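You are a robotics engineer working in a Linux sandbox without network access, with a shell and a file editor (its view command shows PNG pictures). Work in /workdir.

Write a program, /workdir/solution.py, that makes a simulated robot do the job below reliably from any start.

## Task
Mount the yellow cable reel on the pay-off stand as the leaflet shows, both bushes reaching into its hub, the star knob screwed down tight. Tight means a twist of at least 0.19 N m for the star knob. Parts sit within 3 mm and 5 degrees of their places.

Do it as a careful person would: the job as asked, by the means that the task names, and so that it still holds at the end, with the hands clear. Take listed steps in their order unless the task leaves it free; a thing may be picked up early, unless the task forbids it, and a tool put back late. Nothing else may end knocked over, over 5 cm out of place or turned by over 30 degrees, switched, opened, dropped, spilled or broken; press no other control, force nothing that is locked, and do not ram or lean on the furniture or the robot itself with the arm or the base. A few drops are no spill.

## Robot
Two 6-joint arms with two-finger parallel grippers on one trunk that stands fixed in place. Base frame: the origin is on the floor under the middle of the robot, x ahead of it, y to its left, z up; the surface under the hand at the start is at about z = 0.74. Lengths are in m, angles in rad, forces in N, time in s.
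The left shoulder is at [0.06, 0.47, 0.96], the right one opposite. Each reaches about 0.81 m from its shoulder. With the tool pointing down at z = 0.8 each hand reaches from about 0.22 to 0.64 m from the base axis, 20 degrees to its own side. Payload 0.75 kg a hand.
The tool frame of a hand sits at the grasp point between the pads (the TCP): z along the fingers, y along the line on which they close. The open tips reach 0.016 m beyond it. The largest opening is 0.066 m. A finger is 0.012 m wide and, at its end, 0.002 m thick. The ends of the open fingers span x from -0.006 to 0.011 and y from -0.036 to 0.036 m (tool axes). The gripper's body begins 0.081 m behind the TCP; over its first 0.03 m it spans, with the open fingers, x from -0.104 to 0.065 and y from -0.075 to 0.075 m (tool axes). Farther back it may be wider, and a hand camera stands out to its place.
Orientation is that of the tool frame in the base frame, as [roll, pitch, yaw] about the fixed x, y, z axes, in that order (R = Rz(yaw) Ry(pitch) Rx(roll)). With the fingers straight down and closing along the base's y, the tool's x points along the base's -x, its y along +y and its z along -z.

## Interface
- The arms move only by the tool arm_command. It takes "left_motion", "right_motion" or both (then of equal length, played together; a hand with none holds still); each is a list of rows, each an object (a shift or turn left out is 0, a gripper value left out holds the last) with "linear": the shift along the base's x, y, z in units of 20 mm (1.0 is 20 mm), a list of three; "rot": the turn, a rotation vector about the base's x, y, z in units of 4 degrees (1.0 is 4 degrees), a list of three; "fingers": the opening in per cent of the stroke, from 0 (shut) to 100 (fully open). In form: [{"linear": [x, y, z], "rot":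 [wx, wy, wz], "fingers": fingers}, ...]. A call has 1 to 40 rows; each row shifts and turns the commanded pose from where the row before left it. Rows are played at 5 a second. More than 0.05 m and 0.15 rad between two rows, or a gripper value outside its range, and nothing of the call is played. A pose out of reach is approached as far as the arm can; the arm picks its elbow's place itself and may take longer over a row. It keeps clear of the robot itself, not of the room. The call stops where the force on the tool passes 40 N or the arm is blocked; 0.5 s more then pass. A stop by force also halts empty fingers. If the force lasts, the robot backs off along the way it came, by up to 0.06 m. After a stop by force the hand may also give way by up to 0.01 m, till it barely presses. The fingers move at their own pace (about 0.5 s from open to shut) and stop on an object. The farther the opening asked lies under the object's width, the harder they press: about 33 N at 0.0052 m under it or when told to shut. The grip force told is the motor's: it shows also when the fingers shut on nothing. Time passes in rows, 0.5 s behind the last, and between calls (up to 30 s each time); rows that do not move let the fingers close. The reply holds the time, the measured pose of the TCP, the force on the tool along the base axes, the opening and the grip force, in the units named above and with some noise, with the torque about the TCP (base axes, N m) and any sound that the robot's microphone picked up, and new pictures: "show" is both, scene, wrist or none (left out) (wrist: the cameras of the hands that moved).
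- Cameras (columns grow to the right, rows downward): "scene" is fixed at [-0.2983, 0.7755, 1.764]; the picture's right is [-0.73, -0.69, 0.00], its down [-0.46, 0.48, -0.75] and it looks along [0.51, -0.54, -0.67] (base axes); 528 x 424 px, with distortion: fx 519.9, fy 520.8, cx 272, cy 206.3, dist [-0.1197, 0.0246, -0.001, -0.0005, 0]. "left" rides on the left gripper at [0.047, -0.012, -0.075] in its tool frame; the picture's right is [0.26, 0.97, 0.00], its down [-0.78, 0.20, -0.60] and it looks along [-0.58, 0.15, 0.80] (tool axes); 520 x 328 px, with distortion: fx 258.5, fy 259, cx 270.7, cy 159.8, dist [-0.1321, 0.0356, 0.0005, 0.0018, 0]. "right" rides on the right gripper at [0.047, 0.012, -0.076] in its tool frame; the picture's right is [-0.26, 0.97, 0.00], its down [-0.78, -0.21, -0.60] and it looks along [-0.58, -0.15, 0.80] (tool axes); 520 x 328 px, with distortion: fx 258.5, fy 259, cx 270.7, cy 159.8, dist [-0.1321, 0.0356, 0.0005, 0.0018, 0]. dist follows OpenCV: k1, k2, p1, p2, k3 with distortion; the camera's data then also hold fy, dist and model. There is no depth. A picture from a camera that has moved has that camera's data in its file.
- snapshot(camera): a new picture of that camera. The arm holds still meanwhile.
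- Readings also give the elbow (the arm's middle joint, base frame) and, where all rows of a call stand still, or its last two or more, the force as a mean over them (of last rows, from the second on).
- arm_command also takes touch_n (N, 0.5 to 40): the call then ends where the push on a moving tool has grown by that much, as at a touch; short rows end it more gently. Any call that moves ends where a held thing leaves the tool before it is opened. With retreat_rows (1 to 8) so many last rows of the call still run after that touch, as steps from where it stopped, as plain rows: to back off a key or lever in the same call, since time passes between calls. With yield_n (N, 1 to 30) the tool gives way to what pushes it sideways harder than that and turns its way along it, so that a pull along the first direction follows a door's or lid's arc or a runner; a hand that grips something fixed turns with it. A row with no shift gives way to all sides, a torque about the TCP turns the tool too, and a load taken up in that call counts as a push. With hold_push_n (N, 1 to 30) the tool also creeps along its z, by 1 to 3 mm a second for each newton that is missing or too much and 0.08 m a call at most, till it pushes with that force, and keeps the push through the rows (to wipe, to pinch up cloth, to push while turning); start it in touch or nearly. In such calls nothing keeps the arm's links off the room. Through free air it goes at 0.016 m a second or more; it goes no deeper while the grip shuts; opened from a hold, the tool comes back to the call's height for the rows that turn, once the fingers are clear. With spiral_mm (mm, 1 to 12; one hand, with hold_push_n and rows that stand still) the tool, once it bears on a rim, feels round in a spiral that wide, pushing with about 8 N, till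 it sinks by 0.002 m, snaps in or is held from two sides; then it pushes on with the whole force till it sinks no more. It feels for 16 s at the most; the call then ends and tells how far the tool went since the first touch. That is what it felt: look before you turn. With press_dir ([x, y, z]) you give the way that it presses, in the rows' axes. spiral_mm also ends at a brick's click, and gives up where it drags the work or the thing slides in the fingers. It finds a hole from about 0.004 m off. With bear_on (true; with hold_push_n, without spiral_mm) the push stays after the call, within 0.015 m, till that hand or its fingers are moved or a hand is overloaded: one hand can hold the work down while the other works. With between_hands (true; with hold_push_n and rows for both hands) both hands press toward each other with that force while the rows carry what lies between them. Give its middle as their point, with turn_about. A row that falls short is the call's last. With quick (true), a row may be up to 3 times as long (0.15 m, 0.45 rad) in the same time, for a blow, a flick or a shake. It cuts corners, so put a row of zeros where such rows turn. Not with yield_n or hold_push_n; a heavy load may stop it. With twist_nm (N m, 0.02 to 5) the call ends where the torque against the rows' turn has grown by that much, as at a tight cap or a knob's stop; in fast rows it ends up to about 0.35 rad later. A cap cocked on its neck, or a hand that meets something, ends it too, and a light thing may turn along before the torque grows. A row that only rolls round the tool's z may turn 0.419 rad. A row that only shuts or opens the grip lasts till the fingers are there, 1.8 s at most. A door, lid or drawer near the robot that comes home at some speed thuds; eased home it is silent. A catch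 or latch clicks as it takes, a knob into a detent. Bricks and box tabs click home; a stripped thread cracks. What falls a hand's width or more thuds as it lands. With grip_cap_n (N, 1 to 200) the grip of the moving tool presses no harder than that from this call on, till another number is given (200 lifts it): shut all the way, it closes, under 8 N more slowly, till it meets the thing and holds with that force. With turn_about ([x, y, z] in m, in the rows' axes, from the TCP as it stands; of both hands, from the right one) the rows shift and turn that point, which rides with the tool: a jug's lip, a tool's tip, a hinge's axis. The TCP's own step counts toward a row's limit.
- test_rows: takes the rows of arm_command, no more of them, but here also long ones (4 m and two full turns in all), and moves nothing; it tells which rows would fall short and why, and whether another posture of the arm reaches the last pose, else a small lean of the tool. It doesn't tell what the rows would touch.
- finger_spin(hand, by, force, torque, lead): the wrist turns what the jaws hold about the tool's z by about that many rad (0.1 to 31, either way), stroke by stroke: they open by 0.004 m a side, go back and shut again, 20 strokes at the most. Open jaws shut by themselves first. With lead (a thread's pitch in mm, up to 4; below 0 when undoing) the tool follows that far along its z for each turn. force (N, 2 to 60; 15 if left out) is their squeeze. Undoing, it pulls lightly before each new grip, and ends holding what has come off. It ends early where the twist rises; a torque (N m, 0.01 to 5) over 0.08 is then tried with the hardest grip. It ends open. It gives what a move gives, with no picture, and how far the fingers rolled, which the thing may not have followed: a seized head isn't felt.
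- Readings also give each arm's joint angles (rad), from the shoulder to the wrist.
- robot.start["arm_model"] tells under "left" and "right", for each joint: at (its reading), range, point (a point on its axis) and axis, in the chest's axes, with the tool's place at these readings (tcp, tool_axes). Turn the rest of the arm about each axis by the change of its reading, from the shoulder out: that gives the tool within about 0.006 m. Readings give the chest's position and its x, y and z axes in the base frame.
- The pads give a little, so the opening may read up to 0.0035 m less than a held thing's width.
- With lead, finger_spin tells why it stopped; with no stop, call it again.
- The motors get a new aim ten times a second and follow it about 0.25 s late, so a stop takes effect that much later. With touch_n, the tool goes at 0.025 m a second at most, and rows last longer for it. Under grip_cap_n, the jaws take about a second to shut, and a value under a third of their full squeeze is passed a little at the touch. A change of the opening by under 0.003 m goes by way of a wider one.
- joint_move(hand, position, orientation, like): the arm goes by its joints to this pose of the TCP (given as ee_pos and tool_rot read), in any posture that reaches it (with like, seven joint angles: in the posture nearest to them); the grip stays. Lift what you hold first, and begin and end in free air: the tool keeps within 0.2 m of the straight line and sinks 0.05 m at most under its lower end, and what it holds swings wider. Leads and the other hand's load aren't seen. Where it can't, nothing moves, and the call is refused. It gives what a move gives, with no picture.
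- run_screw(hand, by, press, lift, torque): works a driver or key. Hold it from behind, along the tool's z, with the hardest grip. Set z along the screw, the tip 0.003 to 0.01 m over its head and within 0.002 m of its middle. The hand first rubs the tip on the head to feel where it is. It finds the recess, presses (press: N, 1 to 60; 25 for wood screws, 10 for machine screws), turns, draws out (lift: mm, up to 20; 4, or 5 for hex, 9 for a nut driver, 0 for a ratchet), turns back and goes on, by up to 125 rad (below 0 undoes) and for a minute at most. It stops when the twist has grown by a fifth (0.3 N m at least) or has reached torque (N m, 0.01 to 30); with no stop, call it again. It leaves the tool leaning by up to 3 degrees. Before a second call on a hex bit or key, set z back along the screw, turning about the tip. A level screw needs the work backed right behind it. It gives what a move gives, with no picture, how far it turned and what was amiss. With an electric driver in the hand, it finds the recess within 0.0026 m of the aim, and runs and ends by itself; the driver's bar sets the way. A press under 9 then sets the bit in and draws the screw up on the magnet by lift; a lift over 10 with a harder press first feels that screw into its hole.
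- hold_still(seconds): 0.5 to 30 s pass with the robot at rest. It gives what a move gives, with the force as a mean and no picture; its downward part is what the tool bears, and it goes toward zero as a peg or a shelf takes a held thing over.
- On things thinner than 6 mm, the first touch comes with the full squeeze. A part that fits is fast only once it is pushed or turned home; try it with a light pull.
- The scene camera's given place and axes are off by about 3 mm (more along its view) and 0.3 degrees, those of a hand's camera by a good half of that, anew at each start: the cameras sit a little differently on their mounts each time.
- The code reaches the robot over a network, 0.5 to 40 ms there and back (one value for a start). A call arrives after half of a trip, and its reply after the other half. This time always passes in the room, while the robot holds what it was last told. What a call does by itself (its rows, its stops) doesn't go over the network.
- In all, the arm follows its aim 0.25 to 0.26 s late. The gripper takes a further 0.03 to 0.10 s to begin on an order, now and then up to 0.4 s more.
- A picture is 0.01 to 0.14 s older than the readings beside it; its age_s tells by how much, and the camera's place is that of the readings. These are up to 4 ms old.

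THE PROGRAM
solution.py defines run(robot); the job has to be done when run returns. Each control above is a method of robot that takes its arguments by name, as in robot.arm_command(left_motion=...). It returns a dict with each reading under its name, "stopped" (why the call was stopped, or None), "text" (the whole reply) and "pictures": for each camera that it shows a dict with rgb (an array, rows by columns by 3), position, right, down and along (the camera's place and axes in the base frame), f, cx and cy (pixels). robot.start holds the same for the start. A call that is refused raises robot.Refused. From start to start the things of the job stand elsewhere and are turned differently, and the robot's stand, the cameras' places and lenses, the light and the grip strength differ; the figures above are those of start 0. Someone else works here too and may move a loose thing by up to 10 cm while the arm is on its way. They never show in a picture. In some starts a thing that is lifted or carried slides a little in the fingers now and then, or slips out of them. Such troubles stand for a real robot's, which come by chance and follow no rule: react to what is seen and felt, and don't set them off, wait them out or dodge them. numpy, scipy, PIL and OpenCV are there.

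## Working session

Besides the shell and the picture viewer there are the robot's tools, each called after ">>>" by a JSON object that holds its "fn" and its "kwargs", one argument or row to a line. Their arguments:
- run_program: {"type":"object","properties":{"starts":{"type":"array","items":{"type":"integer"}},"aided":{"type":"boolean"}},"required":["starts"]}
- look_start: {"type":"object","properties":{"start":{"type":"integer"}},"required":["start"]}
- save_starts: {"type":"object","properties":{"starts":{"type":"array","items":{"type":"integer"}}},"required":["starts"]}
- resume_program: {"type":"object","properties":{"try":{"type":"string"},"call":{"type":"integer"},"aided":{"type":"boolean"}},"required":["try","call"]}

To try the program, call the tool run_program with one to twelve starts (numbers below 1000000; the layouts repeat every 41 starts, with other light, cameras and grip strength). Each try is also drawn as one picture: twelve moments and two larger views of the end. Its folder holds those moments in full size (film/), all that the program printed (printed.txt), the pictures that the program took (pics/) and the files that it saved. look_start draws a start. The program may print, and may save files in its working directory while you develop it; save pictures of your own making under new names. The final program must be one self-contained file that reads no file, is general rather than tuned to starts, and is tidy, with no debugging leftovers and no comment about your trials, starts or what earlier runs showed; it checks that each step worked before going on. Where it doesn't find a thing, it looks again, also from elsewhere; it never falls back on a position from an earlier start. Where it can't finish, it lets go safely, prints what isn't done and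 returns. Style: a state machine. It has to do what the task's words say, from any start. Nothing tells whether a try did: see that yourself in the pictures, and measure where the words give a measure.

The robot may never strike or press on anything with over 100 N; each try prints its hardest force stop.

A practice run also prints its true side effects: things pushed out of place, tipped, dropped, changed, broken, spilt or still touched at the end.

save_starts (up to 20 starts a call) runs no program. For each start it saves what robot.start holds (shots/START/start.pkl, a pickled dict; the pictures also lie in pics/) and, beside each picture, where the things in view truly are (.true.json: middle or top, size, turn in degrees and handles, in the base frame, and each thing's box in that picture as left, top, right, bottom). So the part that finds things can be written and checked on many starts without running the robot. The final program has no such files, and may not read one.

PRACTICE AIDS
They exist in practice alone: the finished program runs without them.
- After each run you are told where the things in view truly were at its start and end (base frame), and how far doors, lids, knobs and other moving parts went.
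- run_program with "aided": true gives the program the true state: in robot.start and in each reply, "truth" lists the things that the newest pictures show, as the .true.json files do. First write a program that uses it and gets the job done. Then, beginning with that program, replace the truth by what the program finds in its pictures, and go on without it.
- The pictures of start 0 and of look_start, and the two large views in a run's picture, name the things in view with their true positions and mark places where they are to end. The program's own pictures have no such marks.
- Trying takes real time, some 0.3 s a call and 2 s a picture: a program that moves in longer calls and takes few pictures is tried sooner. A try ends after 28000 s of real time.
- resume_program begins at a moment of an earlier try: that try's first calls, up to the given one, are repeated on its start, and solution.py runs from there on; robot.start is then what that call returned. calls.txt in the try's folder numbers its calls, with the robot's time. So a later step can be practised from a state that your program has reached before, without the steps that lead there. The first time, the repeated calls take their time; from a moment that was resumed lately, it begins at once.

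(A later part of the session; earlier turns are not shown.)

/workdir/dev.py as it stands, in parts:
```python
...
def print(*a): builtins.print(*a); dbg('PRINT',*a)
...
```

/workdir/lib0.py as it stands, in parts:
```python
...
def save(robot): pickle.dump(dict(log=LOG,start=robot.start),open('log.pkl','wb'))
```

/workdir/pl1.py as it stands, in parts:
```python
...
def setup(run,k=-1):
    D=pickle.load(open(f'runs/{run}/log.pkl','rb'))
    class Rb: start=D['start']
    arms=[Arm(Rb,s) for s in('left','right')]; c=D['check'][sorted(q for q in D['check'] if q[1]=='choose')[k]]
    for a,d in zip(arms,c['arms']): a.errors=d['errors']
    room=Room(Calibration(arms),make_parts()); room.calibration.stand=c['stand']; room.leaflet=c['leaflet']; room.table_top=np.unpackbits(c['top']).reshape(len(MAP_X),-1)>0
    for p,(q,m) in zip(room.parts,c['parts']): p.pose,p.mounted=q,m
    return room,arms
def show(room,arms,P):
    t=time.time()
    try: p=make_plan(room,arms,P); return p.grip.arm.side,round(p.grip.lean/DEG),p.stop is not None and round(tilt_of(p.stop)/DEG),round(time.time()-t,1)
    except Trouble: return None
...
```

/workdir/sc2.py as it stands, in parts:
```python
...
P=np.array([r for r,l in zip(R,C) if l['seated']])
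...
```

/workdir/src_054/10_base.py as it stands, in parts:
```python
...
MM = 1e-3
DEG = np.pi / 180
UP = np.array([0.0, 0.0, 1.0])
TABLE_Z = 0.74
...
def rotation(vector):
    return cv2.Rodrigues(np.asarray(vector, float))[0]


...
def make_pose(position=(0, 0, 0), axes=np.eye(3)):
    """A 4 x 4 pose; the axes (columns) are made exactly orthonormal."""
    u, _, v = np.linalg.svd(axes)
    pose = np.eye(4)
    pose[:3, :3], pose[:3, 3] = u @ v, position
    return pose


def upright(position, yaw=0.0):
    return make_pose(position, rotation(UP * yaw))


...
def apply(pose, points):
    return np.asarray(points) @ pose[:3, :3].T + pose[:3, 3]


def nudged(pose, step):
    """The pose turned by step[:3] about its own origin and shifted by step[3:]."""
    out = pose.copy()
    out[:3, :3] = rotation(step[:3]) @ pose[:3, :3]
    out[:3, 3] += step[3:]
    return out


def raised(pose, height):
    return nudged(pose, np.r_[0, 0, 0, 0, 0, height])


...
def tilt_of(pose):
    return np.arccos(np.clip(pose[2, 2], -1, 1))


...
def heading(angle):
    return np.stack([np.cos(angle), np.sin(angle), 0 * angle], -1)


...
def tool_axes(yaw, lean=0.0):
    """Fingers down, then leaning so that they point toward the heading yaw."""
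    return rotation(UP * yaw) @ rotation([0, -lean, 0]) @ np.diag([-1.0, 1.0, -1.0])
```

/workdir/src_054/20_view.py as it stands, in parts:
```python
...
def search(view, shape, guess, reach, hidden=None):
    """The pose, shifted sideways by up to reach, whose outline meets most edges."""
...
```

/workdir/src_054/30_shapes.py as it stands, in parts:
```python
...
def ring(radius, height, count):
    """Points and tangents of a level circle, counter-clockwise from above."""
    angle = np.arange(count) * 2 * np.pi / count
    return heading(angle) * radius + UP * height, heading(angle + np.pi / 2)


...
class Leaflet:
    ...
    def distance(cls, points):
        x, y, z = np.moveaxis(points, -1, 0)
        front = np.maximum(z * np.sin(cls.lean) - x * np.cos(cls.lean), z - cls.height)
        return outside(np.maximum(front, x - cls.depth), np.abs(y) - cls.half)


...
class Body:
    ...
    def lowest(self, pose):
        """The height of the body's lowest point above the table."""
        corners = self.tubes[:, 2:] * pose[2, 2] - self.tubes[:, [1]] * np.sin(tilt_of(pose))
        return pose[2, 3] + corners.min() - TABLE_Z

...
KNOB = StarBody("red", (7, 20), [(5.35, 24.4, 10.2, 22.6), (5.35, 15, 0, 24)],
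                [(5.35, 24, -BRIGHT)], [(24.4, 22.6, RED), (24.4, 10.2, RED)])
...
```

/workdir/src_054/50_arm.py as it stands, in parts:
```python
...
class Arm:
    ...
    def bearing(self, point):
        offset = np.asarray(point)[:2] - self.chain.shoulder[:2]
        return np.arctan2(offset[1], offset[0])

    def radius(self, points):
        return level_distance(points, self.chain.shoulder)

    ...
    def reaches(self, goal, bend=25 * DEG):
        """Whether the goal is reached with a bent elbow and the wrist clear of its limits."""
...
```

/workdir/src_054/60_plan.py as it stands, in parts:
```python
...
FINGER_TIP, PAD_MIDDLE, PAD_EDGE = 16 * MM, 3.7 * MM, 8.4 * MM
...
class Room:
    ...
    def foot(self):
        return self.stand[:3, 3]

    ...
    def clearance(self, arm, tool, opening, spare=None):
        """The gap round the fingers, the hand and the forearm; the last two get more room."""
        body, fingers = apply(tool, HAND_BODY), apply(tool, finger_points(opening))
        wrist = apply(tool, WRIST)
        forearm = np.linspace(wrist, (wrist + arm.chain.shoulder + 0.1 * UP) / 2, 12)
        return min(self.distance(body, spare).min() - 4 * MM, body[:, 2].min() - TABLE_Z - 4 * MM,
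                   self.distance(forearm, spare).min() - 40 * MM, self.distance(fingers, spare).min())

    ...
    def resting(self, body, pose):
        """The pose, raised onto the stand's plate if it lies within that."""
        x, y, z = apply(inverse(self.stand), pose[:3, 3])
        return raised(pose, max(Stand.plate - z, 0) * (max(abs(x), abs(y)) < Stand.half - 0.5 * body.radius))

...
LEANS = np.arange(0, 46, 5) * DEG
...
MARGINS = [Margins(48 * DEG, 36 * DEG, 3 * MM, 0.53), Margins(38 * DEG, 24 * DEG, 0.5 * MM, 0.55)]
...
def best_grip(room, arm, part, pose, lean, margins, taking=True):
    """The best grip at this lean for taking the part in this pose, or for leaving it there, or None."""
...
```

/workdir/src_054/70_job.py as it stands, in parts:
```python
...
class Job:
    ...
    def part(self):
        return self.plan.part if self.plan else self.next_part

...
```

View /workdir/runs/056_start530/film.png

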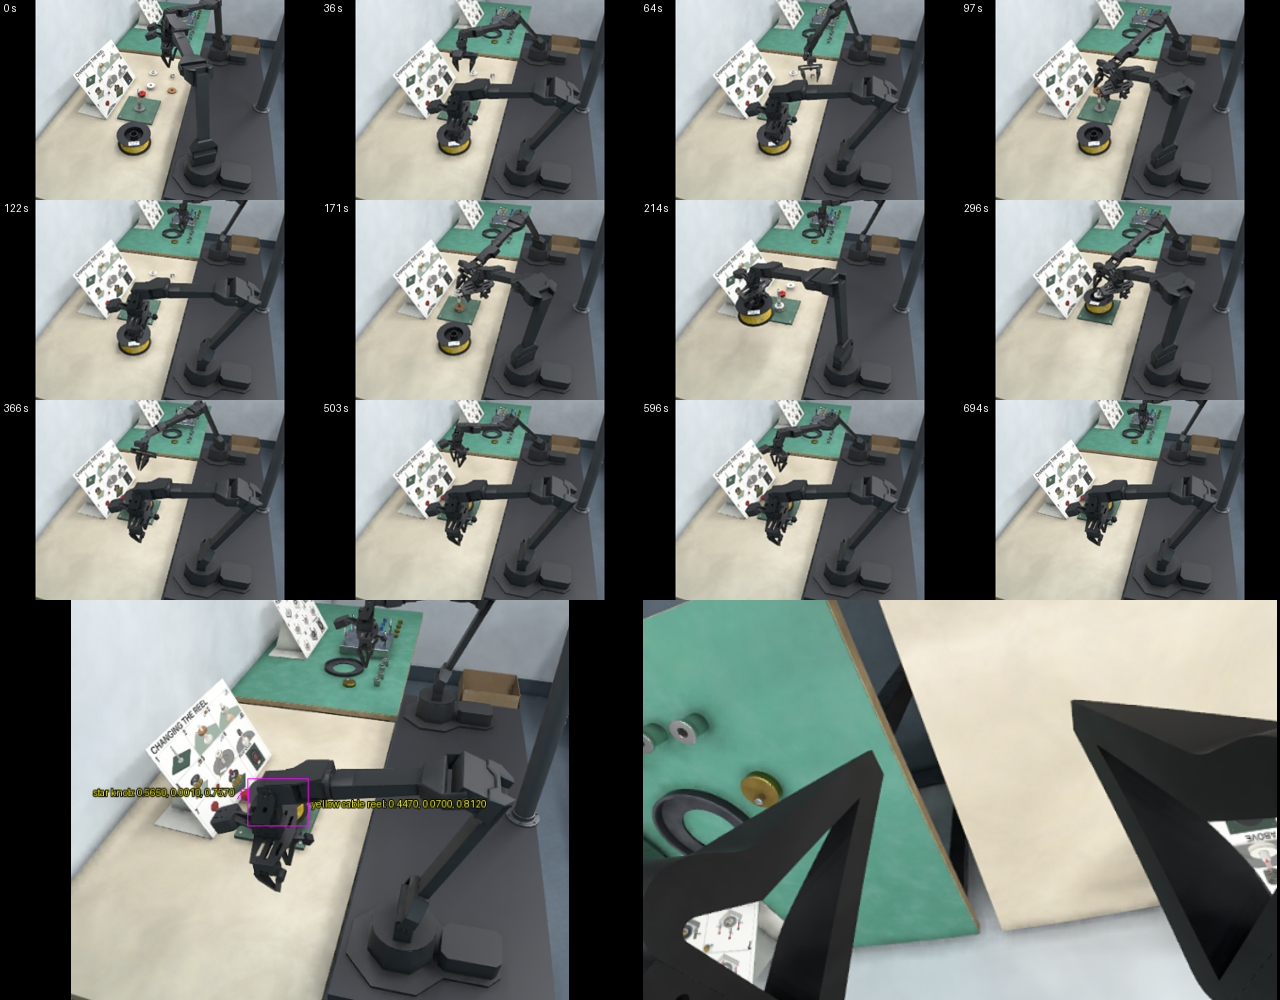

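```bash
cd /workdir; python - <<'E'
import glob
from PIL import Image, ImageDraw
sel=[('056_start530',n) for n in (172,180,181,182,183,184,187,309,321,*range(325,345))]+[('056_start523',n) for n in (269,275,*range(279,284))]
fs=[f for r,n in sel for f in glob.glob(f'runs/{r}/pics/{n:03d}_*.png')][:15]
ims=[]
for f in fs:
    i=Image.open(f).convert('RGB'); ImageDraw.Draw(i).text((3,3),f[9:],fill=(255,0,0)); ims.append(i)
W,H=ims[0].size
sh=Image.new('RGB',(W*3,H*((len(ims)+2)//3)))
for k,i in enumerate(ims): sh.paste(i,((k%3)*W,(k//3)*H))
sh.save('view/a.png')
E
```

```text
(no output)
```

View /workdir/view/a.png

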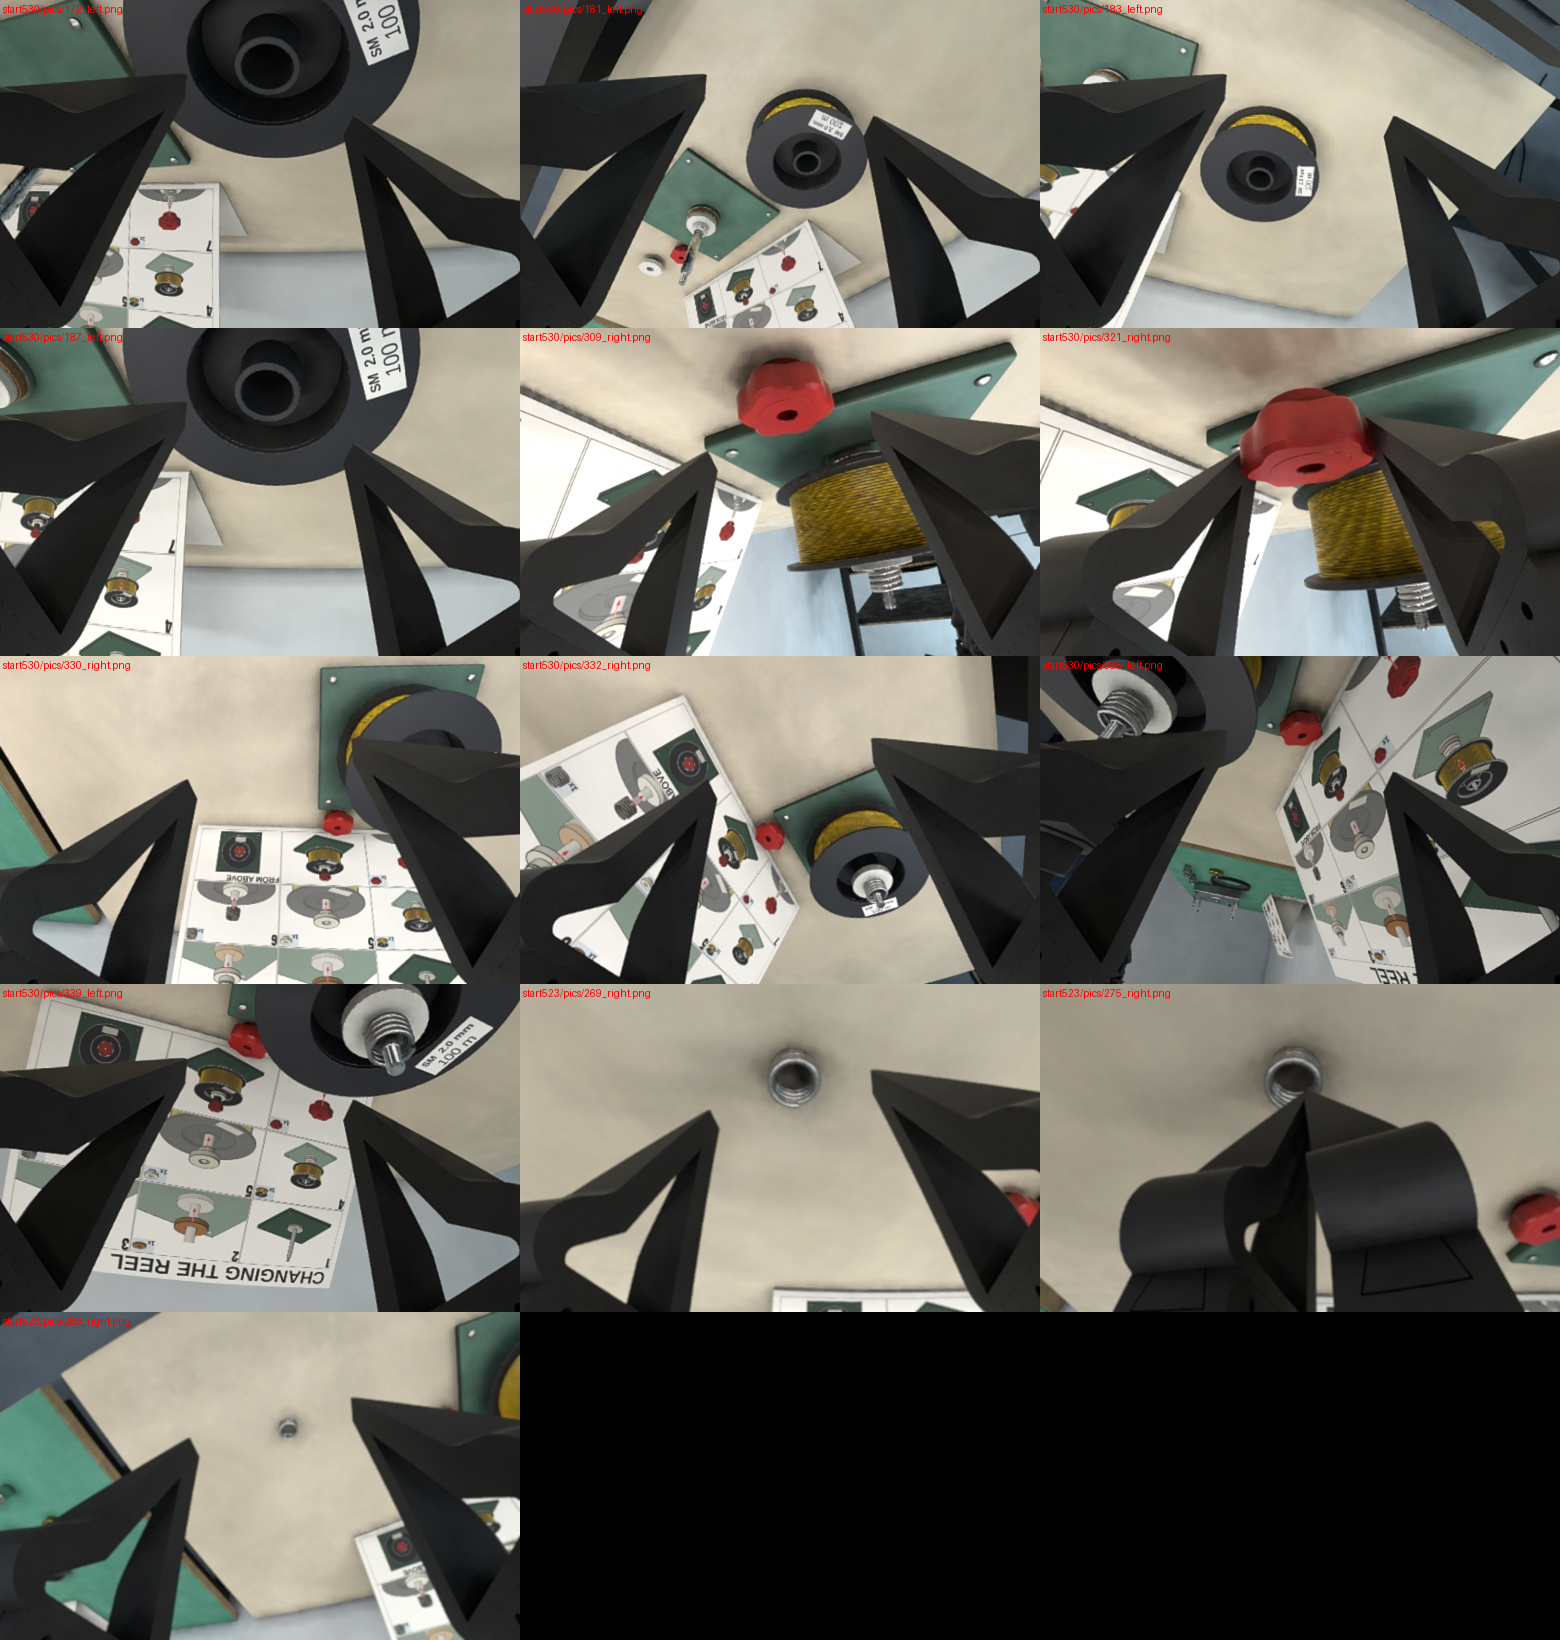

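```bash
cd /workdir; python - <<'E'
import glob,re,numpy as np
n=0
for f in sorted(glob.glob('runs/0[345]*/dbg.txt')):
    state='';n+=1
    for l in open(f):
        m=re.match(r'\d+ t\d+ ([A-Z_]+)',l)
        if m: state=m.group(1)
        m=re.search(r'(\d+) look_in_hand (\w+) s([\d.]+) n\d+ d\[(.*?)\] r\[(.*?)\]',l)
        if m and m.group(2)!='spring':
            d=np.array(m.group(4).split(),float); r=np.array(m.group(5).split(),float)
            if float(m.group(3))>0.7 and state in('CARRY','PUT_DOWN') and (np.linalg.norm(d)>1.8 or np.linalg.norm(r[:2])>4):
                print(f.split('/')[1],state,m.group(1),m.group(2),m.group(3),d,r,l[l.find('true'):].strip())
print(n)
E
awk '/^--- 247 /{f=1} /^--- 250 /{f=0} f' runs/039_start56/replies.txt | cut -c1-420
```

```text
034_start0 CARRY 174 upper 0.92 [ 0.8 -0.6 -5.4] [-2.5 -2.3  0. ] true [0.394, 0.118, 0.933] t176 y-90.0
034_start5 PUT_DOWN 322 knob 0.92 [ 0.6  0.7 -2.3] [ 2.2 -1.4 -0.3] true [0.297, 0.001, 0.783] t2 y168.0
035_start3 CARRY 253 knob 0.90 [ 0.9  1.  -5. ] [ 3.2 -3.8 -0.4] true [0.548, -0.079, 0.923] t5 y114.0
035_start9 PUT_DOWN 132 knob 0.87 [ 0.8  0.2 -4. ] [ 1.4 -3.8  0. ] true [0.486, 0.6, 0.78] t4 y-88.0
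035_start9 CARRY 249 knob 0.92 [-0.1 -0.6 -6.7] [-0.5  0.4  0.5] true [0.395, 0.12, 0.923] t1 y-151.0
037_start0 CARRY 56 knob 0.95 [ 1.2  2.1 -6.2] [ 5.8 -3.7  0.7] true [0.393, 0.121, 0.92] t4 y75.0
037_start10 CARRY 305 knob 0.96 [ 1.3 -1.5 -0.3] [-3.1 -2.4 -0.4] true [0.495, 0.072, 0.923] t2 y-118.0
037_start3 CARRY 173 knob 0.96 [ 0.8  0.9 -0.1] [ 2.9 -2.8  1. ] true [0.547, -0.08, 0.931] t3 y24.0
037_start48 CARRY 52 knob 0.94 [ 0.7  0.8 -3.4] [ 3.  -2.2 -0.1] true [0.395, 0.072, 0.923] t2 y163.0
037_start48 PUT_DOWN 188 knob 0.98 [ 2.3 -1.1 -0.7] [-1.8 -4.4  0.9] true [0.501, -0.403, 0.782] t4 y74.0
037_start48 CARRY 313 knob 0.94 [ 0.7  1.5 -1.2] [ 4.7 -1.9  1.1] true [0.396, 0.072, 0.93] t4 y163.0
037_start48 CARRY 430 knob 0.94 [ 0.2  0.7 -2.5] [ 2.7 -1.3  0. ] true [0.394, 0.072, 0.92] t1 y163.0
037_start48 CARRY 541 knob 0.96 [ 0.8  1.8 -3.4] [ 3.9 -1.5 -0. ] true [0.384, 0.076, 0.933] t2 y165.0
037_start48 CARRY 648 knob 0.92 [0.5 0.1 0.6] [ 2.8 -3.2 -0.1] true [0.38, 0.081, 0.907] t1 y164.0
038_start57 CARRY 101 knob 0.89 [ 0.7  0.4 -3.8] [ 2.1 -3.1 -0.1] true [0.446, -0.081, 0.905] t3 y-60.0
039_start48 CARRY 141 reel 0.84 [ 0.3 -0.5 -3.3] [-0.6 -0.4 -0. ] true [0.397, 0.07, 0.936] t1 y-130.0
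039_start48 CARRY 246 knob 0.93 [ 0.8  0.8 -4.4] [ 3.8 -2.7  0.4] true [0.397, 0.073, 0.923] t3 y163.0
039_start52 CARRY 55 disc 0.79 [-0.   0.1 -3.3] [ 1.7 -1.1 -0. ] true [0.395, 0.068, 0.908] t2 y-17.0
040_start101 CARRY 93 lower 0.80 [-0.5 -0.3 -7.4] [ 1.3  0.2 -0. ] true [0.393, 0.019, 0.908] t2 y131.0
040_start101 CARRY 124 reel 0.83 [ 0.6  1.1 -5.8] [ 0.9 -0.5 -0. ] true [0.395, 0.02, 0.932] t1 y81.0
041_start21 CARRY 96 lower 0.74 [-0.2  0.1 -3.5] [ 0.4  0.6 -0. ] 
041_start22 PUT_DOWN 108 lower 0.76 [-0.  -0.  -2.9] [0.2 0.3 0. ] true [0.339, -0.045, 0.779] t1 y160.0
042_start0 PUT_DOWN 104 upper 0.91 [ 0.9  2.1 -1. ] [0.6 0.3 0. ] true [0.456, -0.274, 0.802] t70 y48.0
042_start0 PUT_DOWN 270 knob 0.75 [ 0.2  0.6 -1.6] [-5.8  1.3 -0.4] true [0.541, -0.417, 0.797] t103 y-35.0
042_start0 PUT_DOWN 353 knob 0.87 [-0.1 -0.1 -0.7] [ 1.8 -5.4  0.3] true [0.478, 0.609, 0.801] t85 y18.0
042_start3 PUT_DOWN 149 upper 0.88 [-0.3 -1.1 -3.3] [ 4.8 -0.8 -0.5] true [0.505, -0.528, 0.798] t84 y166.0
042_start3 PUT_DOWN 289 knob 0.79 [ 0.7  1.2 -1.9] [-3.4  0.4 -0.6] true [0.439, -0.706, 0.792] t98 y-32.0
043_start2 PUT_DOWN 94 knob 0.73 [ 0.2  1.7 -0.7] [ 1.8 -0.5 -1.2] true [0.461, -0.265, 0.782] t0 y-77.0
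043_start2 PUT_DOWN 189 knob 0.89 [ 0.8  0.9 -3.7] [ 3.4 -2.1  0.4] true [0.458, -0.269, 0.78] t3 y-79.0
043_start5 PUT_DOWN 115 knob 0.75 [ 0.   0.8 -3.1] [ 3.3 -0.2  0.7] true [0.457, -0.265, 0.779] t2 y-168.0
044_start124 PUT_DOWN 474 knob 0.74 [-1.1  0.   0.1] [-1.3  5.   1.1] true [0.245, -0.073, 0.785] t5 y121.0
045_start168 CARRY 52 disc 0.83 [ 0.1 -0.2 -1.9] [-2.8 -1.4 -0.1] true [0.396, 0.022, 0.923] t3 y-68.0
045_start168 CARRY 239 knob 0.92 [ 0.3  0.7 -2.9] [ 3.1 -1.9 -0.3] true [0.4, 0.022, 0.929] t3 y131.0
045_start175 CARRY 57 disc 0.87 [ 0.1  0.3 -2.8] [ 1.6 -0.9  0. ] true [0.397, 0.068, 0.908] t1 y-17.0
045_start175 CARRY 255 knob 0.93 [ 0.6  0.6 -2.7] [ 2.8 -2.2  0.2] true [0.394, 0.075, 0.912] t0 y13.0
045_start176 CARRY 284 knob 0.86 [ 0.8 -0.2 -7.2] [-1.6 -2.1  0.7] true [0.396, 0.072, 0.929] t3 y-125.0
045_start181 CARRY 55 disc 0.92 [ 0.3  0.2 -2.5] [ 2.9 -3.4  0. ] true [0.446, -0.032, 0.915] t4 y-87.0
045_start181 CARRY 107 lower 0.84 [ 0.7  0.3 -6.1] [ 1.6 -2.4  0. ] true [0.445, -0.033, 0.928] t2 y-87.0
045_start181 CARRY 145 reel 0.82 [-0.8  0.4 -3.3] [-0.2  0.5  0. ] true [0.449, -0.028, 0.936] t2 y162.0
046_start223 PUT_DOWN 133 reel 0.85 [-1.  -0.8 -6.4] [-0.9  0.7  0. ] true [0.302, 0.051, 0.795] t1 y76.0
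046_start231 CARRY 234 knob 0.93 [ 0.2  0.1 -9.8] [ 1.  -0.9 -0.4] true [0.395, 0.022, 0.92] t1 y-169.0
047_start273 CARRY 50 disc 0.85 [ 0.4  0.5 -1.7] [ 2.2 -1.8  0. ] 
049_start35 CARRY 177 reel 0.80 [-2.1  0.6  0.1] [0.3 0.6 0. ] 
049_start36 PUT_DOWN 92 lower 0.71 [ 0.2  0.1 -3.2] [ 0.4 -1.8  0. ] true [0.249, -0.027, 0.781] t1 y-157.0
049_start36 CARRY 114 lower 0.78 [ 0.  -0.  -1.9] [-0.1  0.1  0. ] true [0.399, 0.119, 0.934] t1 y-119.0
050_start305 CARRY 54 disc 0.80 [-0.1 -0.2 -2.4] [ 2.4 -2.4  0. ] true [0.494, -0.083, 0.913] t3 y146.0
051_start364 CARRY 173 upper 0.80 [ 0.1  0.5 -3.8] [ 1.2  0.  -0. ] true [0.395, 0.119, 0.922] t178 y-70.0
051_start364 CARRY 307 knob 0.81 [ 0.8  1.  -2.9] [ 3.2 -2.  -1.2] true [0.396, 0.12, 0.913] t1 y-45.0
052_start328 CARRY 293 knob 0.84 [ 0.8  1.1 -3.3] [ 2.9 -2.2 -0.6] true [0.396, 0.121, 0.925] t2 y45.0
052_start329 CARRY 76 lower 0.80 [-0.1  0.1 -6.2] [0.9 0.5 0. ] true [0.4, 0.07, 0.933] t1 y55.0
052_start331 PUT_DOWN 116 reel 0.84 [ 0.4  0.1 -1.9] [ 0.3 -0.3 -0. ] true [0.343, 0.009, 0.803] t1 y-19.0
052_start339 CARRY 52 disc 0.84 [-0.  -0.  -6.7] [ 1.4 -0.5  0. ] true [0.396, 0.068, 0.905] t1 y-17.0
149
--- 247 arm_command {'right_motion': 1, 'show': 'wrist'}
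t: 381.3 | right_ee_pos: [0.4373, -0.2084, 0.796] | right_tool_rot: [3.12, 0.192, -1.733] | right_ft_force: [1.3, 0.3, -4.5] | right_mean force: [0.0, 0.32, -4.45] | right_torque: [-0.01, -0.15, 0.02] | right_gripper_width: 0.0464 | right_finger_force: 33.3 | right_joint angles: [0.538, 0.548, 0.0, 1.723, 0.227, 0.777, -1.03] | right joints allow a turn about the tool's z of: [4.014, -1.92]
--- 248 arm_command {'right_motion': 7}
t: 383.9 | right_ee_pos: [0.4391, -0.2051, 0.945] | right_tool_rot: [3.116, 0.201, -1.721] | right_ft_force: [1.7, 1.5, 1.8] | right_torque: [-0.03, 0.14, -0.01] | right_gripper_width: 0.0001 | right_finger_force: 25.5 | right_joint angles: [0.536, 0.325, 0.0, 1.532, 0.185, 1.183, -0.949] | right joints allow a turn about the tool's z of: [4.014, -2.094] | heard: thud | stopped in row 7 (right hand): the held thing l
--- 249 arm_command {'right_motion': 1}
t: 384.7 | right_ee_pos: [0.4392, -0.2051, 0.9449] | right_tool_rot: [3.117, 0.201, -1.721] | right_ft_force: [3.3, 0.8, 0.7] | right_mean force: [2.43, 1.29, 1.2] | right_torque: [-0.02, 0.17, 0.02] | right_gripper_width: 0.0001 | right_finger_force: 26.1 | right_joint angles: [0.538, 0.325, 0.0, 1.532, 0.185, 1.182, -0.949] | right joints allow a turn about the tool's z of: [4.014, -2.094]
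```

```bash
cd /workdir; nproc; cat pl1.py; sed -n '/^class Body/,/^class Fingers/p' src/30_shapes.py | head -220; ls runs/05[012]*/log.pkl | tr '\n' ' '
```

```text
2
from v import *
def setup(run,k=-1):
    D=pickle.load(open(f'runs/{run}/log.pkl','rb'))
    class Rb: start=D['start']
    arms=[Arm(Rb,s) for s in('left','right')]; c=D['check'][sorted(q for q in D['check'] if q[1]=='choose')[k]]
    for a,d in zip(arms,c['arms']): a.errors=d['errors']
    room=Room(Calibration(arms),make_parts()); room.calibration.stand=c['stand']; room.leaflet=c['leaflet']; room.table_top=np.unpackbits(c['top']).reshape(len(MAP_X),-1)>0
    for p,(q,m) in zip(room.parts,c['parts']): p.pose,p.mounted=q,m
    return room,arms
def show(room,arms,P):
    t=time.time()
    try: p=make_plan(room,arms,P); return p.grip.arm.side,round(p.grip.lean/DEG),p.stop is not None and round(tilt_of(p.stop)/DEG),round(time.time()-t,1)
    except Trouble: return None
if __name__=='__main__':
  for s in (330,337,362):
    room,arms=setup(f'051_start{s}'); P=room.parts[4]; print(s,show(room,arms,P))
  rng=np.random.default_rng(0)
  for s in (330,362):
    room,arms=setup(f'051_start{s}'); P=room.parts[4]; R=[]
    while len(R)<25:
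        c=np.array([rng.uniform(.24,.6),rng.uniform(-.4,.1),.753])
        if room.distance(c[None],P)[0]<.013: continue
        a=rng.uniform(90,270)*DEG; P.pose=SPRING.about(c,rotation(heading(a+np.pi/2)*np.pi/2)); r=show(room,arms,P); R.append(r and r[1])
    print(R)
class Body:
    """A round part, made of tubes (inner radius, outer radius, bottom, top), all in mm.

    edges (radius, height, signal) are circles that show wherever they are in sight; rims are
    circles that show only against the background; face is the pair of radii between which its
    material shows from above. The origin is the middle of the underside.
    """
    margin, contrast, roughness = 1.5 * MM, 0.025, 0.0
    symmetry = 0.0

    def __init__(self, material, face, tubes, edges, rims):
        self.material, self.face, self.tubes = material, np.array(face) * MM, np.array(tubes) * MM
        self.radius, self.height = self.tubes[:, 1].max(), self.tubes[:, 3].max()
        self.pale = material == "white"
        pieces = [(*self.circle(r * MM, z * MM), signal) for r, z, signal in [*edges, *rims]]
        self.curves = joined(pieces)
        self.is_rim = np.arange(len(self.curves[0])) >= sum(len(p[0]) for p in pieces[:len(edges)])

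    def circle(self, radius, height):
        return ring(radius, height, int(24 + radius / MM))

    def spread(self, tilt, *shifts):
        """The spread of a pose, from that of its tilt in degrees and of its shifts in mm."""
        return np.r_[tilt * DEG, tilt * DEG, 0.1 if self.symmetry else tilt * DEG, np.array(shifts) * MM]

    def middle(self, pose):
        return apply(pose, UP * self.height / 2)

    def about(self, middle, axes):
        """The pose with these axes that has the body's middle here."""
        return make_pose(middle - axes[:, 2] * self.height / 2, axes)

    def lowest(self, pose):
        """The height of the body's lowest point above the table."""
        corners = self.tubes[:, 2:] * pose[2, 2] - self.tubes[:, [1]] * np.sin(tilt_of(pose))
        return pose[2, 3] + corners.min() - TABLE_Z

    def distance_from_axis(self, points):
        return np.linalg.norm(points[..., :2], axis=-1)

    def contains(self, points, grow=0.0):
        r, z = self.distance_from_axis(points), points[..., 2]
        inside = np.zeros(r.shape, bool)
        for inner, outer, bottom, top in self.tubes:
            inside |= (r > inner - grow) & (r < outer + grow) & (z > bottom - grow) & (z < top + grow)
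        return inside

    def crossings(self, eye, points, grow):
        """Whether each line of sight meets the body before, and beyond, its point."""
        sight = eye - points
        length = np.linalg.norm(sight, axis=-1, keepdims=True)
        sight = sight / length
        nearest = ((UP * self.height / 2 - points) * sight).sum(-1, keepdims=True)
        way = nearest + np.linspace(-1, 1, 60) * (np.hypot(self.radius, self.height / 2) + abs(grow))
        inside = self.contains(points[..., None, :] + way[..., None] * sight[..., None, :], grow)
        return (inside & (way > 0) & (way < length)).any(-1), (inside & (way <= 0)).any(-1)

    def outline(self, eye):
        points, tangents, signal = self.curves
        before, beyond = self.crossings(eye, points, -0.3 * MM)
        seen = ~before & ~(beyond & self.is_rim)
        return points[seen], (tangents * np.sign(eye[2] - points[:, 2:]))[seen], signal[seen]


class StarBody(Body):
    """A body whose widest tube has six lobes, one of them along x."""
    symmetry = np.pi / 3
    core, lobe = 17 * MM, 1.64 * MM

    def dent(self, points):
        angle = np.arctan2(points[..., 1], points[..., 0])
        return self.lobe * (1 - np.cos(6 * angle)) * (np.linalg.norm(points[..., :2], axis=-1) > self.core)

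    def circle(self, radius, height):
        points = ring(radius, height, 72 if radius > self.core else 30)[0]
        points[:, :2] *= 1 - self.dent(points)[:, None] / radius
        tangents = np.roll(points, -1, 0) - np.roll(points, 1, 0)
        return points, tangents / np.linalg.norm(tangents, axis=1)[:, None]

    def distance_from_axis(self, points):
        return super().distance_from_axis(points) + self.dent(points)


class CoilBody(Body):
    """A spring. Upright on the table its outline shows by the steel's cold colour; elsewhere only its coils do."""
    contrast, roughness = 0.008, 1.2 * MM

    def coils(self, eye):
        """Points and tangents of the coils that are in sight, outside, inside and at the ends."""
        circles = [*product([13.4], range(3, 20, 4)), *product([10.5], (5, 11, 17)), *product([12.1], (1, 21))]
        points, tangents, _ = joined([(*ring(radius * MM, height * MM, 24), ANY) for radius, height in circles])
        seen = ~self.crossings(eye, points, -0.3 * MM)[0]
        return points[seen], tangents[seen]

    def outline(self, eye):
        side = heading(np.arctan2(eye[1], eye[0]) + np.pi / 2) * self.radius
        low, high = UP * 2 * MM, UP * (self.height - 2 * MM)
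        flanks = [(*segment(side + low, side + high, 5), COLD), (*segment(high - side, low - side, 5), COLD)]
        pieces = [super().outline(eye)] + [joined(flanks)] * int(np.linalg.norm(eye[:2]) > 0.4 * eye[2])
        return tuple(np.vstack(column) for column in zip(*pieces))


DISC = Body("cork", (11, 26), [(8.7, 28, 0, 9)], [(28, 9, ANY), (8.7, 9, ANY)], [(28, 0, ANY)])
NECK_UP_BUSH = Body("white", (11, 23), [(8.5, 26, 0, 9.8), (8.5, 14.1, 0, 21.5), (8.5, 13.1, 0, 24)],
                    [(26, 9.8, ANY), (8.5, 24, ANY), (13.1, 24, ANY), (14.1, 9.8, ANY)], [(26, 0, ANY)])
NECK_DOWN_BUSH = Body("white", (11, 23), [(8.5, 26, 14.4, 24), (8.5, 14.1, 0, 24)],
                      [(26, 24, ANY), (8.5, 24, ANY)], [(26, 14.4, ANY)])
REEL = Body("black", (0, 78),
            [(46, 82, 62, 66), (46, 70, 0, 66), (46, 82, 0, 4), (15.1, 46, 31.7, 34.3), (15.1, 18.8, 0, 66)],
            [(82, 62, ANY), (46, 66, ANY), (18.8, 66, ANY), (15.1, 66, ANY)], [(82, 66, ANY), (82, 0, ANY)])
SPRING = CoilBody("steel", (0, 12), [(10.3, 13.6, 3, 19), (10.3, 10.4, 0, 22)],
                  [(13.6, 19, COLD)], [(13.6, 3, COLD)])
KNOB = StarBody("red", (7, 20), [(5.35, 24.4, 10.2, 22.6), (5.35, 15, 0, 24)],
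                [(5.35, 24, -BRIGHT)], [(24.4, 22.6, RED), (24.4, 10.2, RED)])
HUB_UP_KNOB = StarBody("red", (7, 20), [(5.35, 24.4, 1.4, 13.8), (5.35, 15, 0, 24)],
                       [(5.35, 24, -BRIGHT), (15, 24, ANY)], [(24.4, 13.8, RED), (24.4, 1.4, RED)])
runs/050_start287/log.pkl runs/050_start290/log.pkl runs/050_start296/log.pkl runs/050_start301/log.pkl runs/050_start305/log.pkl runs/050_start311/log.pkl runs/050_start320/log.pkl runs/050_start324/log.pkl runs/050_start327/log.pkl runs/050_start39/log.pkl runs/051_start330/log.pkl runs/051_start333/log.pkl runs/051_start337/log.pkl runs/051_start341/log.pkl runs/051_start345/log.pkl runs/051_start349/log.pkl runs/051_start353/log.pkl runs/051_start358/log.pkl runs/051_start362/log.pkl runs/051_start364/log.pkl runs/051_start366/log.pkl runs/051_start39/log.pkl runs/052_start328/log.pkl runs/052_start329/log.pkl runs/052_start331/log.pkl runs/052_start332/log.pkl runs/052_start334/log.pkl runs/052_start335/log.pkl runs/052_start336/log.pkl runs/052_start338/log.pkl runs/052_start339/log.pkl runs/052_start340/log.pkl runs/052_start342/log.pkl runs/052_start343/log.pkl 
```

```bash
cd /workdir; export MALLOC_TRIM_THRESHOLD_=1000000000 MALLOC_MMAP_THRESHOLD_=1000000000; sed -n '/^class Stand/,/^class Fing/p' src/30_shapes.py | head -75; cat > drag0.py <<'E'
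from pl1 import *
def plan_drag(room, arms, part, spins=(0,)):
    def fits(arm, tool):
        return room.clearance(arm, tool, 0.0, part) > 0 and arm.reaches(tool, MARGINS[1].bend)
    body, middle = part.body, part.body.middle(part.pose)
    top = apply(part.pose, UP * body.height) if tilt_of(part.pose) < 45 * DEG else middle + UP * body.radius
    rim = ring(body.radius, TABLE_Z + body.lowest(part.pose) + 3 * MM, 16)[0] + middle * [1, 1, 0]
    ways = [np.linspace(0, end, 5)[1:] for length in (0.04, 0.08) for end in heading(np.arange(0, 360, 20) * DEG) * length]
    least = min(room.distance(rim, part).min(), 0) - 2 * MM
    ways = [way for way in ways if room.distance(rim + way[:, None], part).min() > least]
    options = []
    for arm, lean, turn, spin in product(arms, np.arange(0, 61, 10) * DEG, np.arange(-90, 91, 15) * DEG, spins):
        axes = tool_axes(arm.bearing(top) + turn, lean) @ rotation(UP*spin*DEG)
        tool = make_pose(top - axes @ [PAD_EDGE, 0, FINGER_TIP], axes)
        if fits(arm, tool) and fits(arm, raised(tool, 40 * MM)):
            for way in ways:
                gap = room.distance(middle + way[-1], part)
                options.append((0.3 * abs(arm.radius(middle + way[-1]) - 0.45) - min(gap, body.radius + 0.05) + 0.01 * (lean + abs(turn)), arm, tool, way, (lean,turn,spin)))
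    for _, arm, tool, way, q in sorted(options, key=lambda option: option[0]):
        if all(fits(arm, nudged(tool, np.r_[0, 0, 0, step])) for step in way):
            return arm, tool, way[-1], q
if __name__=='__main__':
    room,arms=setup('051_start366'); P=room.parts[5]; print(room.foot,[p.mounted for p in room.parts])
    for p in room.parts[:5]: p.mounted=True; p.pose=raised(room.stand,p.seat)
    off=room.foot-[.447,.07,.74]
    P.pose=upright(np.array([.565,.001,.745])+off); print(show(room,arms,P))
    for sp in ((0,),(0,45,-45,90,-90)):
        t=time.time(); r=plan_drag(room,arms,P,sp); print(r and (r[0].side,r[2].round(3),np.degrees(r[3][:2]),r[3][2]),time.time()-t)
    for run in sys.argv[1:]:
        room,arms=setup(run); P=room.parts[5]
        for p in room.parts[:5]: p.mounted=True; p.pose=raised(room.stand,p.seat)
        print(run,room.foot.round(3))
        for x in np.arange(.76,.21,-.03):
            row=''
            for y in room.foot[1]+np.arange(.21,-.45,-.03):
                c=np.array([x,y,.752]); P.pose=room.resting(KNOB,upright(c-UP*.012))
                if room.distance(apply(P.pose,ring(.024,.015,12)[0]),P).min()<0: row+='#'; continue
                if any(best_grip(room,a,P,P.pose,l,MARGINS[1]) for l in LEANS[::-1] for a in arms): row+='.'; continue
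                r=plan_drag(room,arms,P)
                if not r: row+='X'; continue
                P.pose=nudged(P.pose,np.r_[0,0,0,r[2]])
                row+='d' if any(best_grip(room,a,P,P.pose,l,MARGINS[1]) for l in LEANS[::-1] for a in arms) else 'e'
            print('%.2f'%x,row,flush=True)
E
(timeout 200 python drag0.py 051_start366 052_start331 > /tmp/o1 2>&1 &); timeout 200 python drag0.py 052_start328 052_start334 > /tmp/o2 2>&1; sleep 3; cat /tmp/o1 /tmp/o2
```

```text
class Stand:
    """The pay-off stand; its origin lies on the table under the spindle."""
    half, plate, collar, shoulder, top = 99.4 * MM, 10 * MM, 20 * MM, 130 * MM, 151 * MM
    margin, contrast, roughness, pale = 2 * MM, 0.03, 0.0, False

    def __init__(self, bare, signal):
        self.bare, self.signal = bare, signal

    def outline(self, eye):
        pieces = []
        for k in range(4):
            out, side = heading(k * np.pi / 2), heading((k + 1) * np.pi / 2)
            middle = out * self.half + UP * (0 if eye @ out > self.half + 3 * MM else self.plate)
            pieces.append((*segment(middle - side * 0.096, middle + side * 0.096, 36), self.signal))
        if self.bare:
            pieces.append((*ring(29.8 * MM, self.collar, 40), ANY))
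        return joined(pieces)


class Leaflet:
    """The leaflet on its easel; its origin is the middle of its front edge, x points behind it."""
    half, depth, height, lean = 210 * MM, 193 * MM, 265 * MM, 30 * DEG

    @classmethod
    def distance(cls, points):
        x, y, z = np.moveaxis(points, -1, 0)
        front = np.maximum(z * np.sin(cls.lean) - x * np.cos(cls.lean), z - cls.height)
        return outside(np.maximum(front, x - cls.depth), np.abs(y) - cls.half)


class Fingers:
[0.44595494 0.06809167 0.74      ] [np.True_, np.True_, np.True_, np.True_, False, False]
None
('right', array([-0.04 , -0.069,  0.   ]), array([40., 30.]), 0) 0.35182714462280273
('right', array([-0.04 , -0.069,  0.   ]), array([30., 15.]), -90) 2.532644748687744
051_start366 [0.446 0.068 0.74 ]
0.76 XXX################Xddd
0.73 .dd################d...
0.70 ...################....
0.67 ...################....
0.64 ...###############.....
0.61 ...###############.....
0.58 ....dd############.....
0.55 .....dd#Xdd............
0.52 .....#####d............
0.49 ....#######............
0.46 ....#######............
0.43 ....#######............
0.40 ....#######............
0.37 ....d#####.............
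0.34 .....dd#dd.............
0.31 .......................
0.28 .......................
0.25 .......................
0.22 .......................
052_start331 [ 0.545 -0.077  0.74 ]
0.76 XXX##############dd...d
0.73 XXXX#########..........
0.70 dXXX#####Xd............
0.67 .dXX#XXXXXd............
0.64 ...dXX###dd............
0.61 ...dd#####d............
0.58 ....#######............
0.55 ....#######............
0.52 ....#######............
0.49 ....#######............
0.46 .....#####.............
0.43 .......................
0.40 .......................
0.37 .......................
0.34 .......................
0.31 .......................
0.28 .......................
0.25 .......................
0.22 .....................XX
[0.44595494 0.06809167 0.74      ] [np.True_, np.True_, np.True_, np.True_, False, False]
None
('right', array([-0.04 , -0.069,  0.   ]), array([40., 30.]), 0) 0.406785249710083
('right', array([-0.04 , -0.069,  0.   ]), array([30., 15.]), -90) 1.8761959075927734
052_start328 [0.404 0.123 0.74 ]
0.76 X###############XXXXXdd
0.73 .###############XXdd...
0.70 .###############d......
0.67 .###############d......
0.64 .################......
0.61 .###############.......
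0.58 ......dd.dd............
0.55 .......deX.............
0.52 ......dddXd............
0.49 .....#####d............
0.46 ....d#####d............
0.43 ....#######............
0.40 ....#######............
0.37 ....#######............
0.34 ....d#####d............
0.31 .....d###d.............
0.28 .......................
0.25 .......................
0.22 .......................
052_start334 [0.498 0.07  0.74 ]
0.76 X################XXXddd
0.73 .################dd....
0.70 .###########XXXd.......
0.67 ..#.ddXXXXXXXd.........
0.64 .....dXXXXXd...........
0.61 ....dddXXXdd...........
0.58 ....d#####d............
0.55 ....#######............
0.52 ....#######............
0.49 ....#######............
0.46 ....#######............
0.43 ....d#####d............
0.40 .....d###d.............
0.37 .......................
0.34 .......................
0.31 .......................
0.28 .......................
0.25 .......................
0.22 .......................
```

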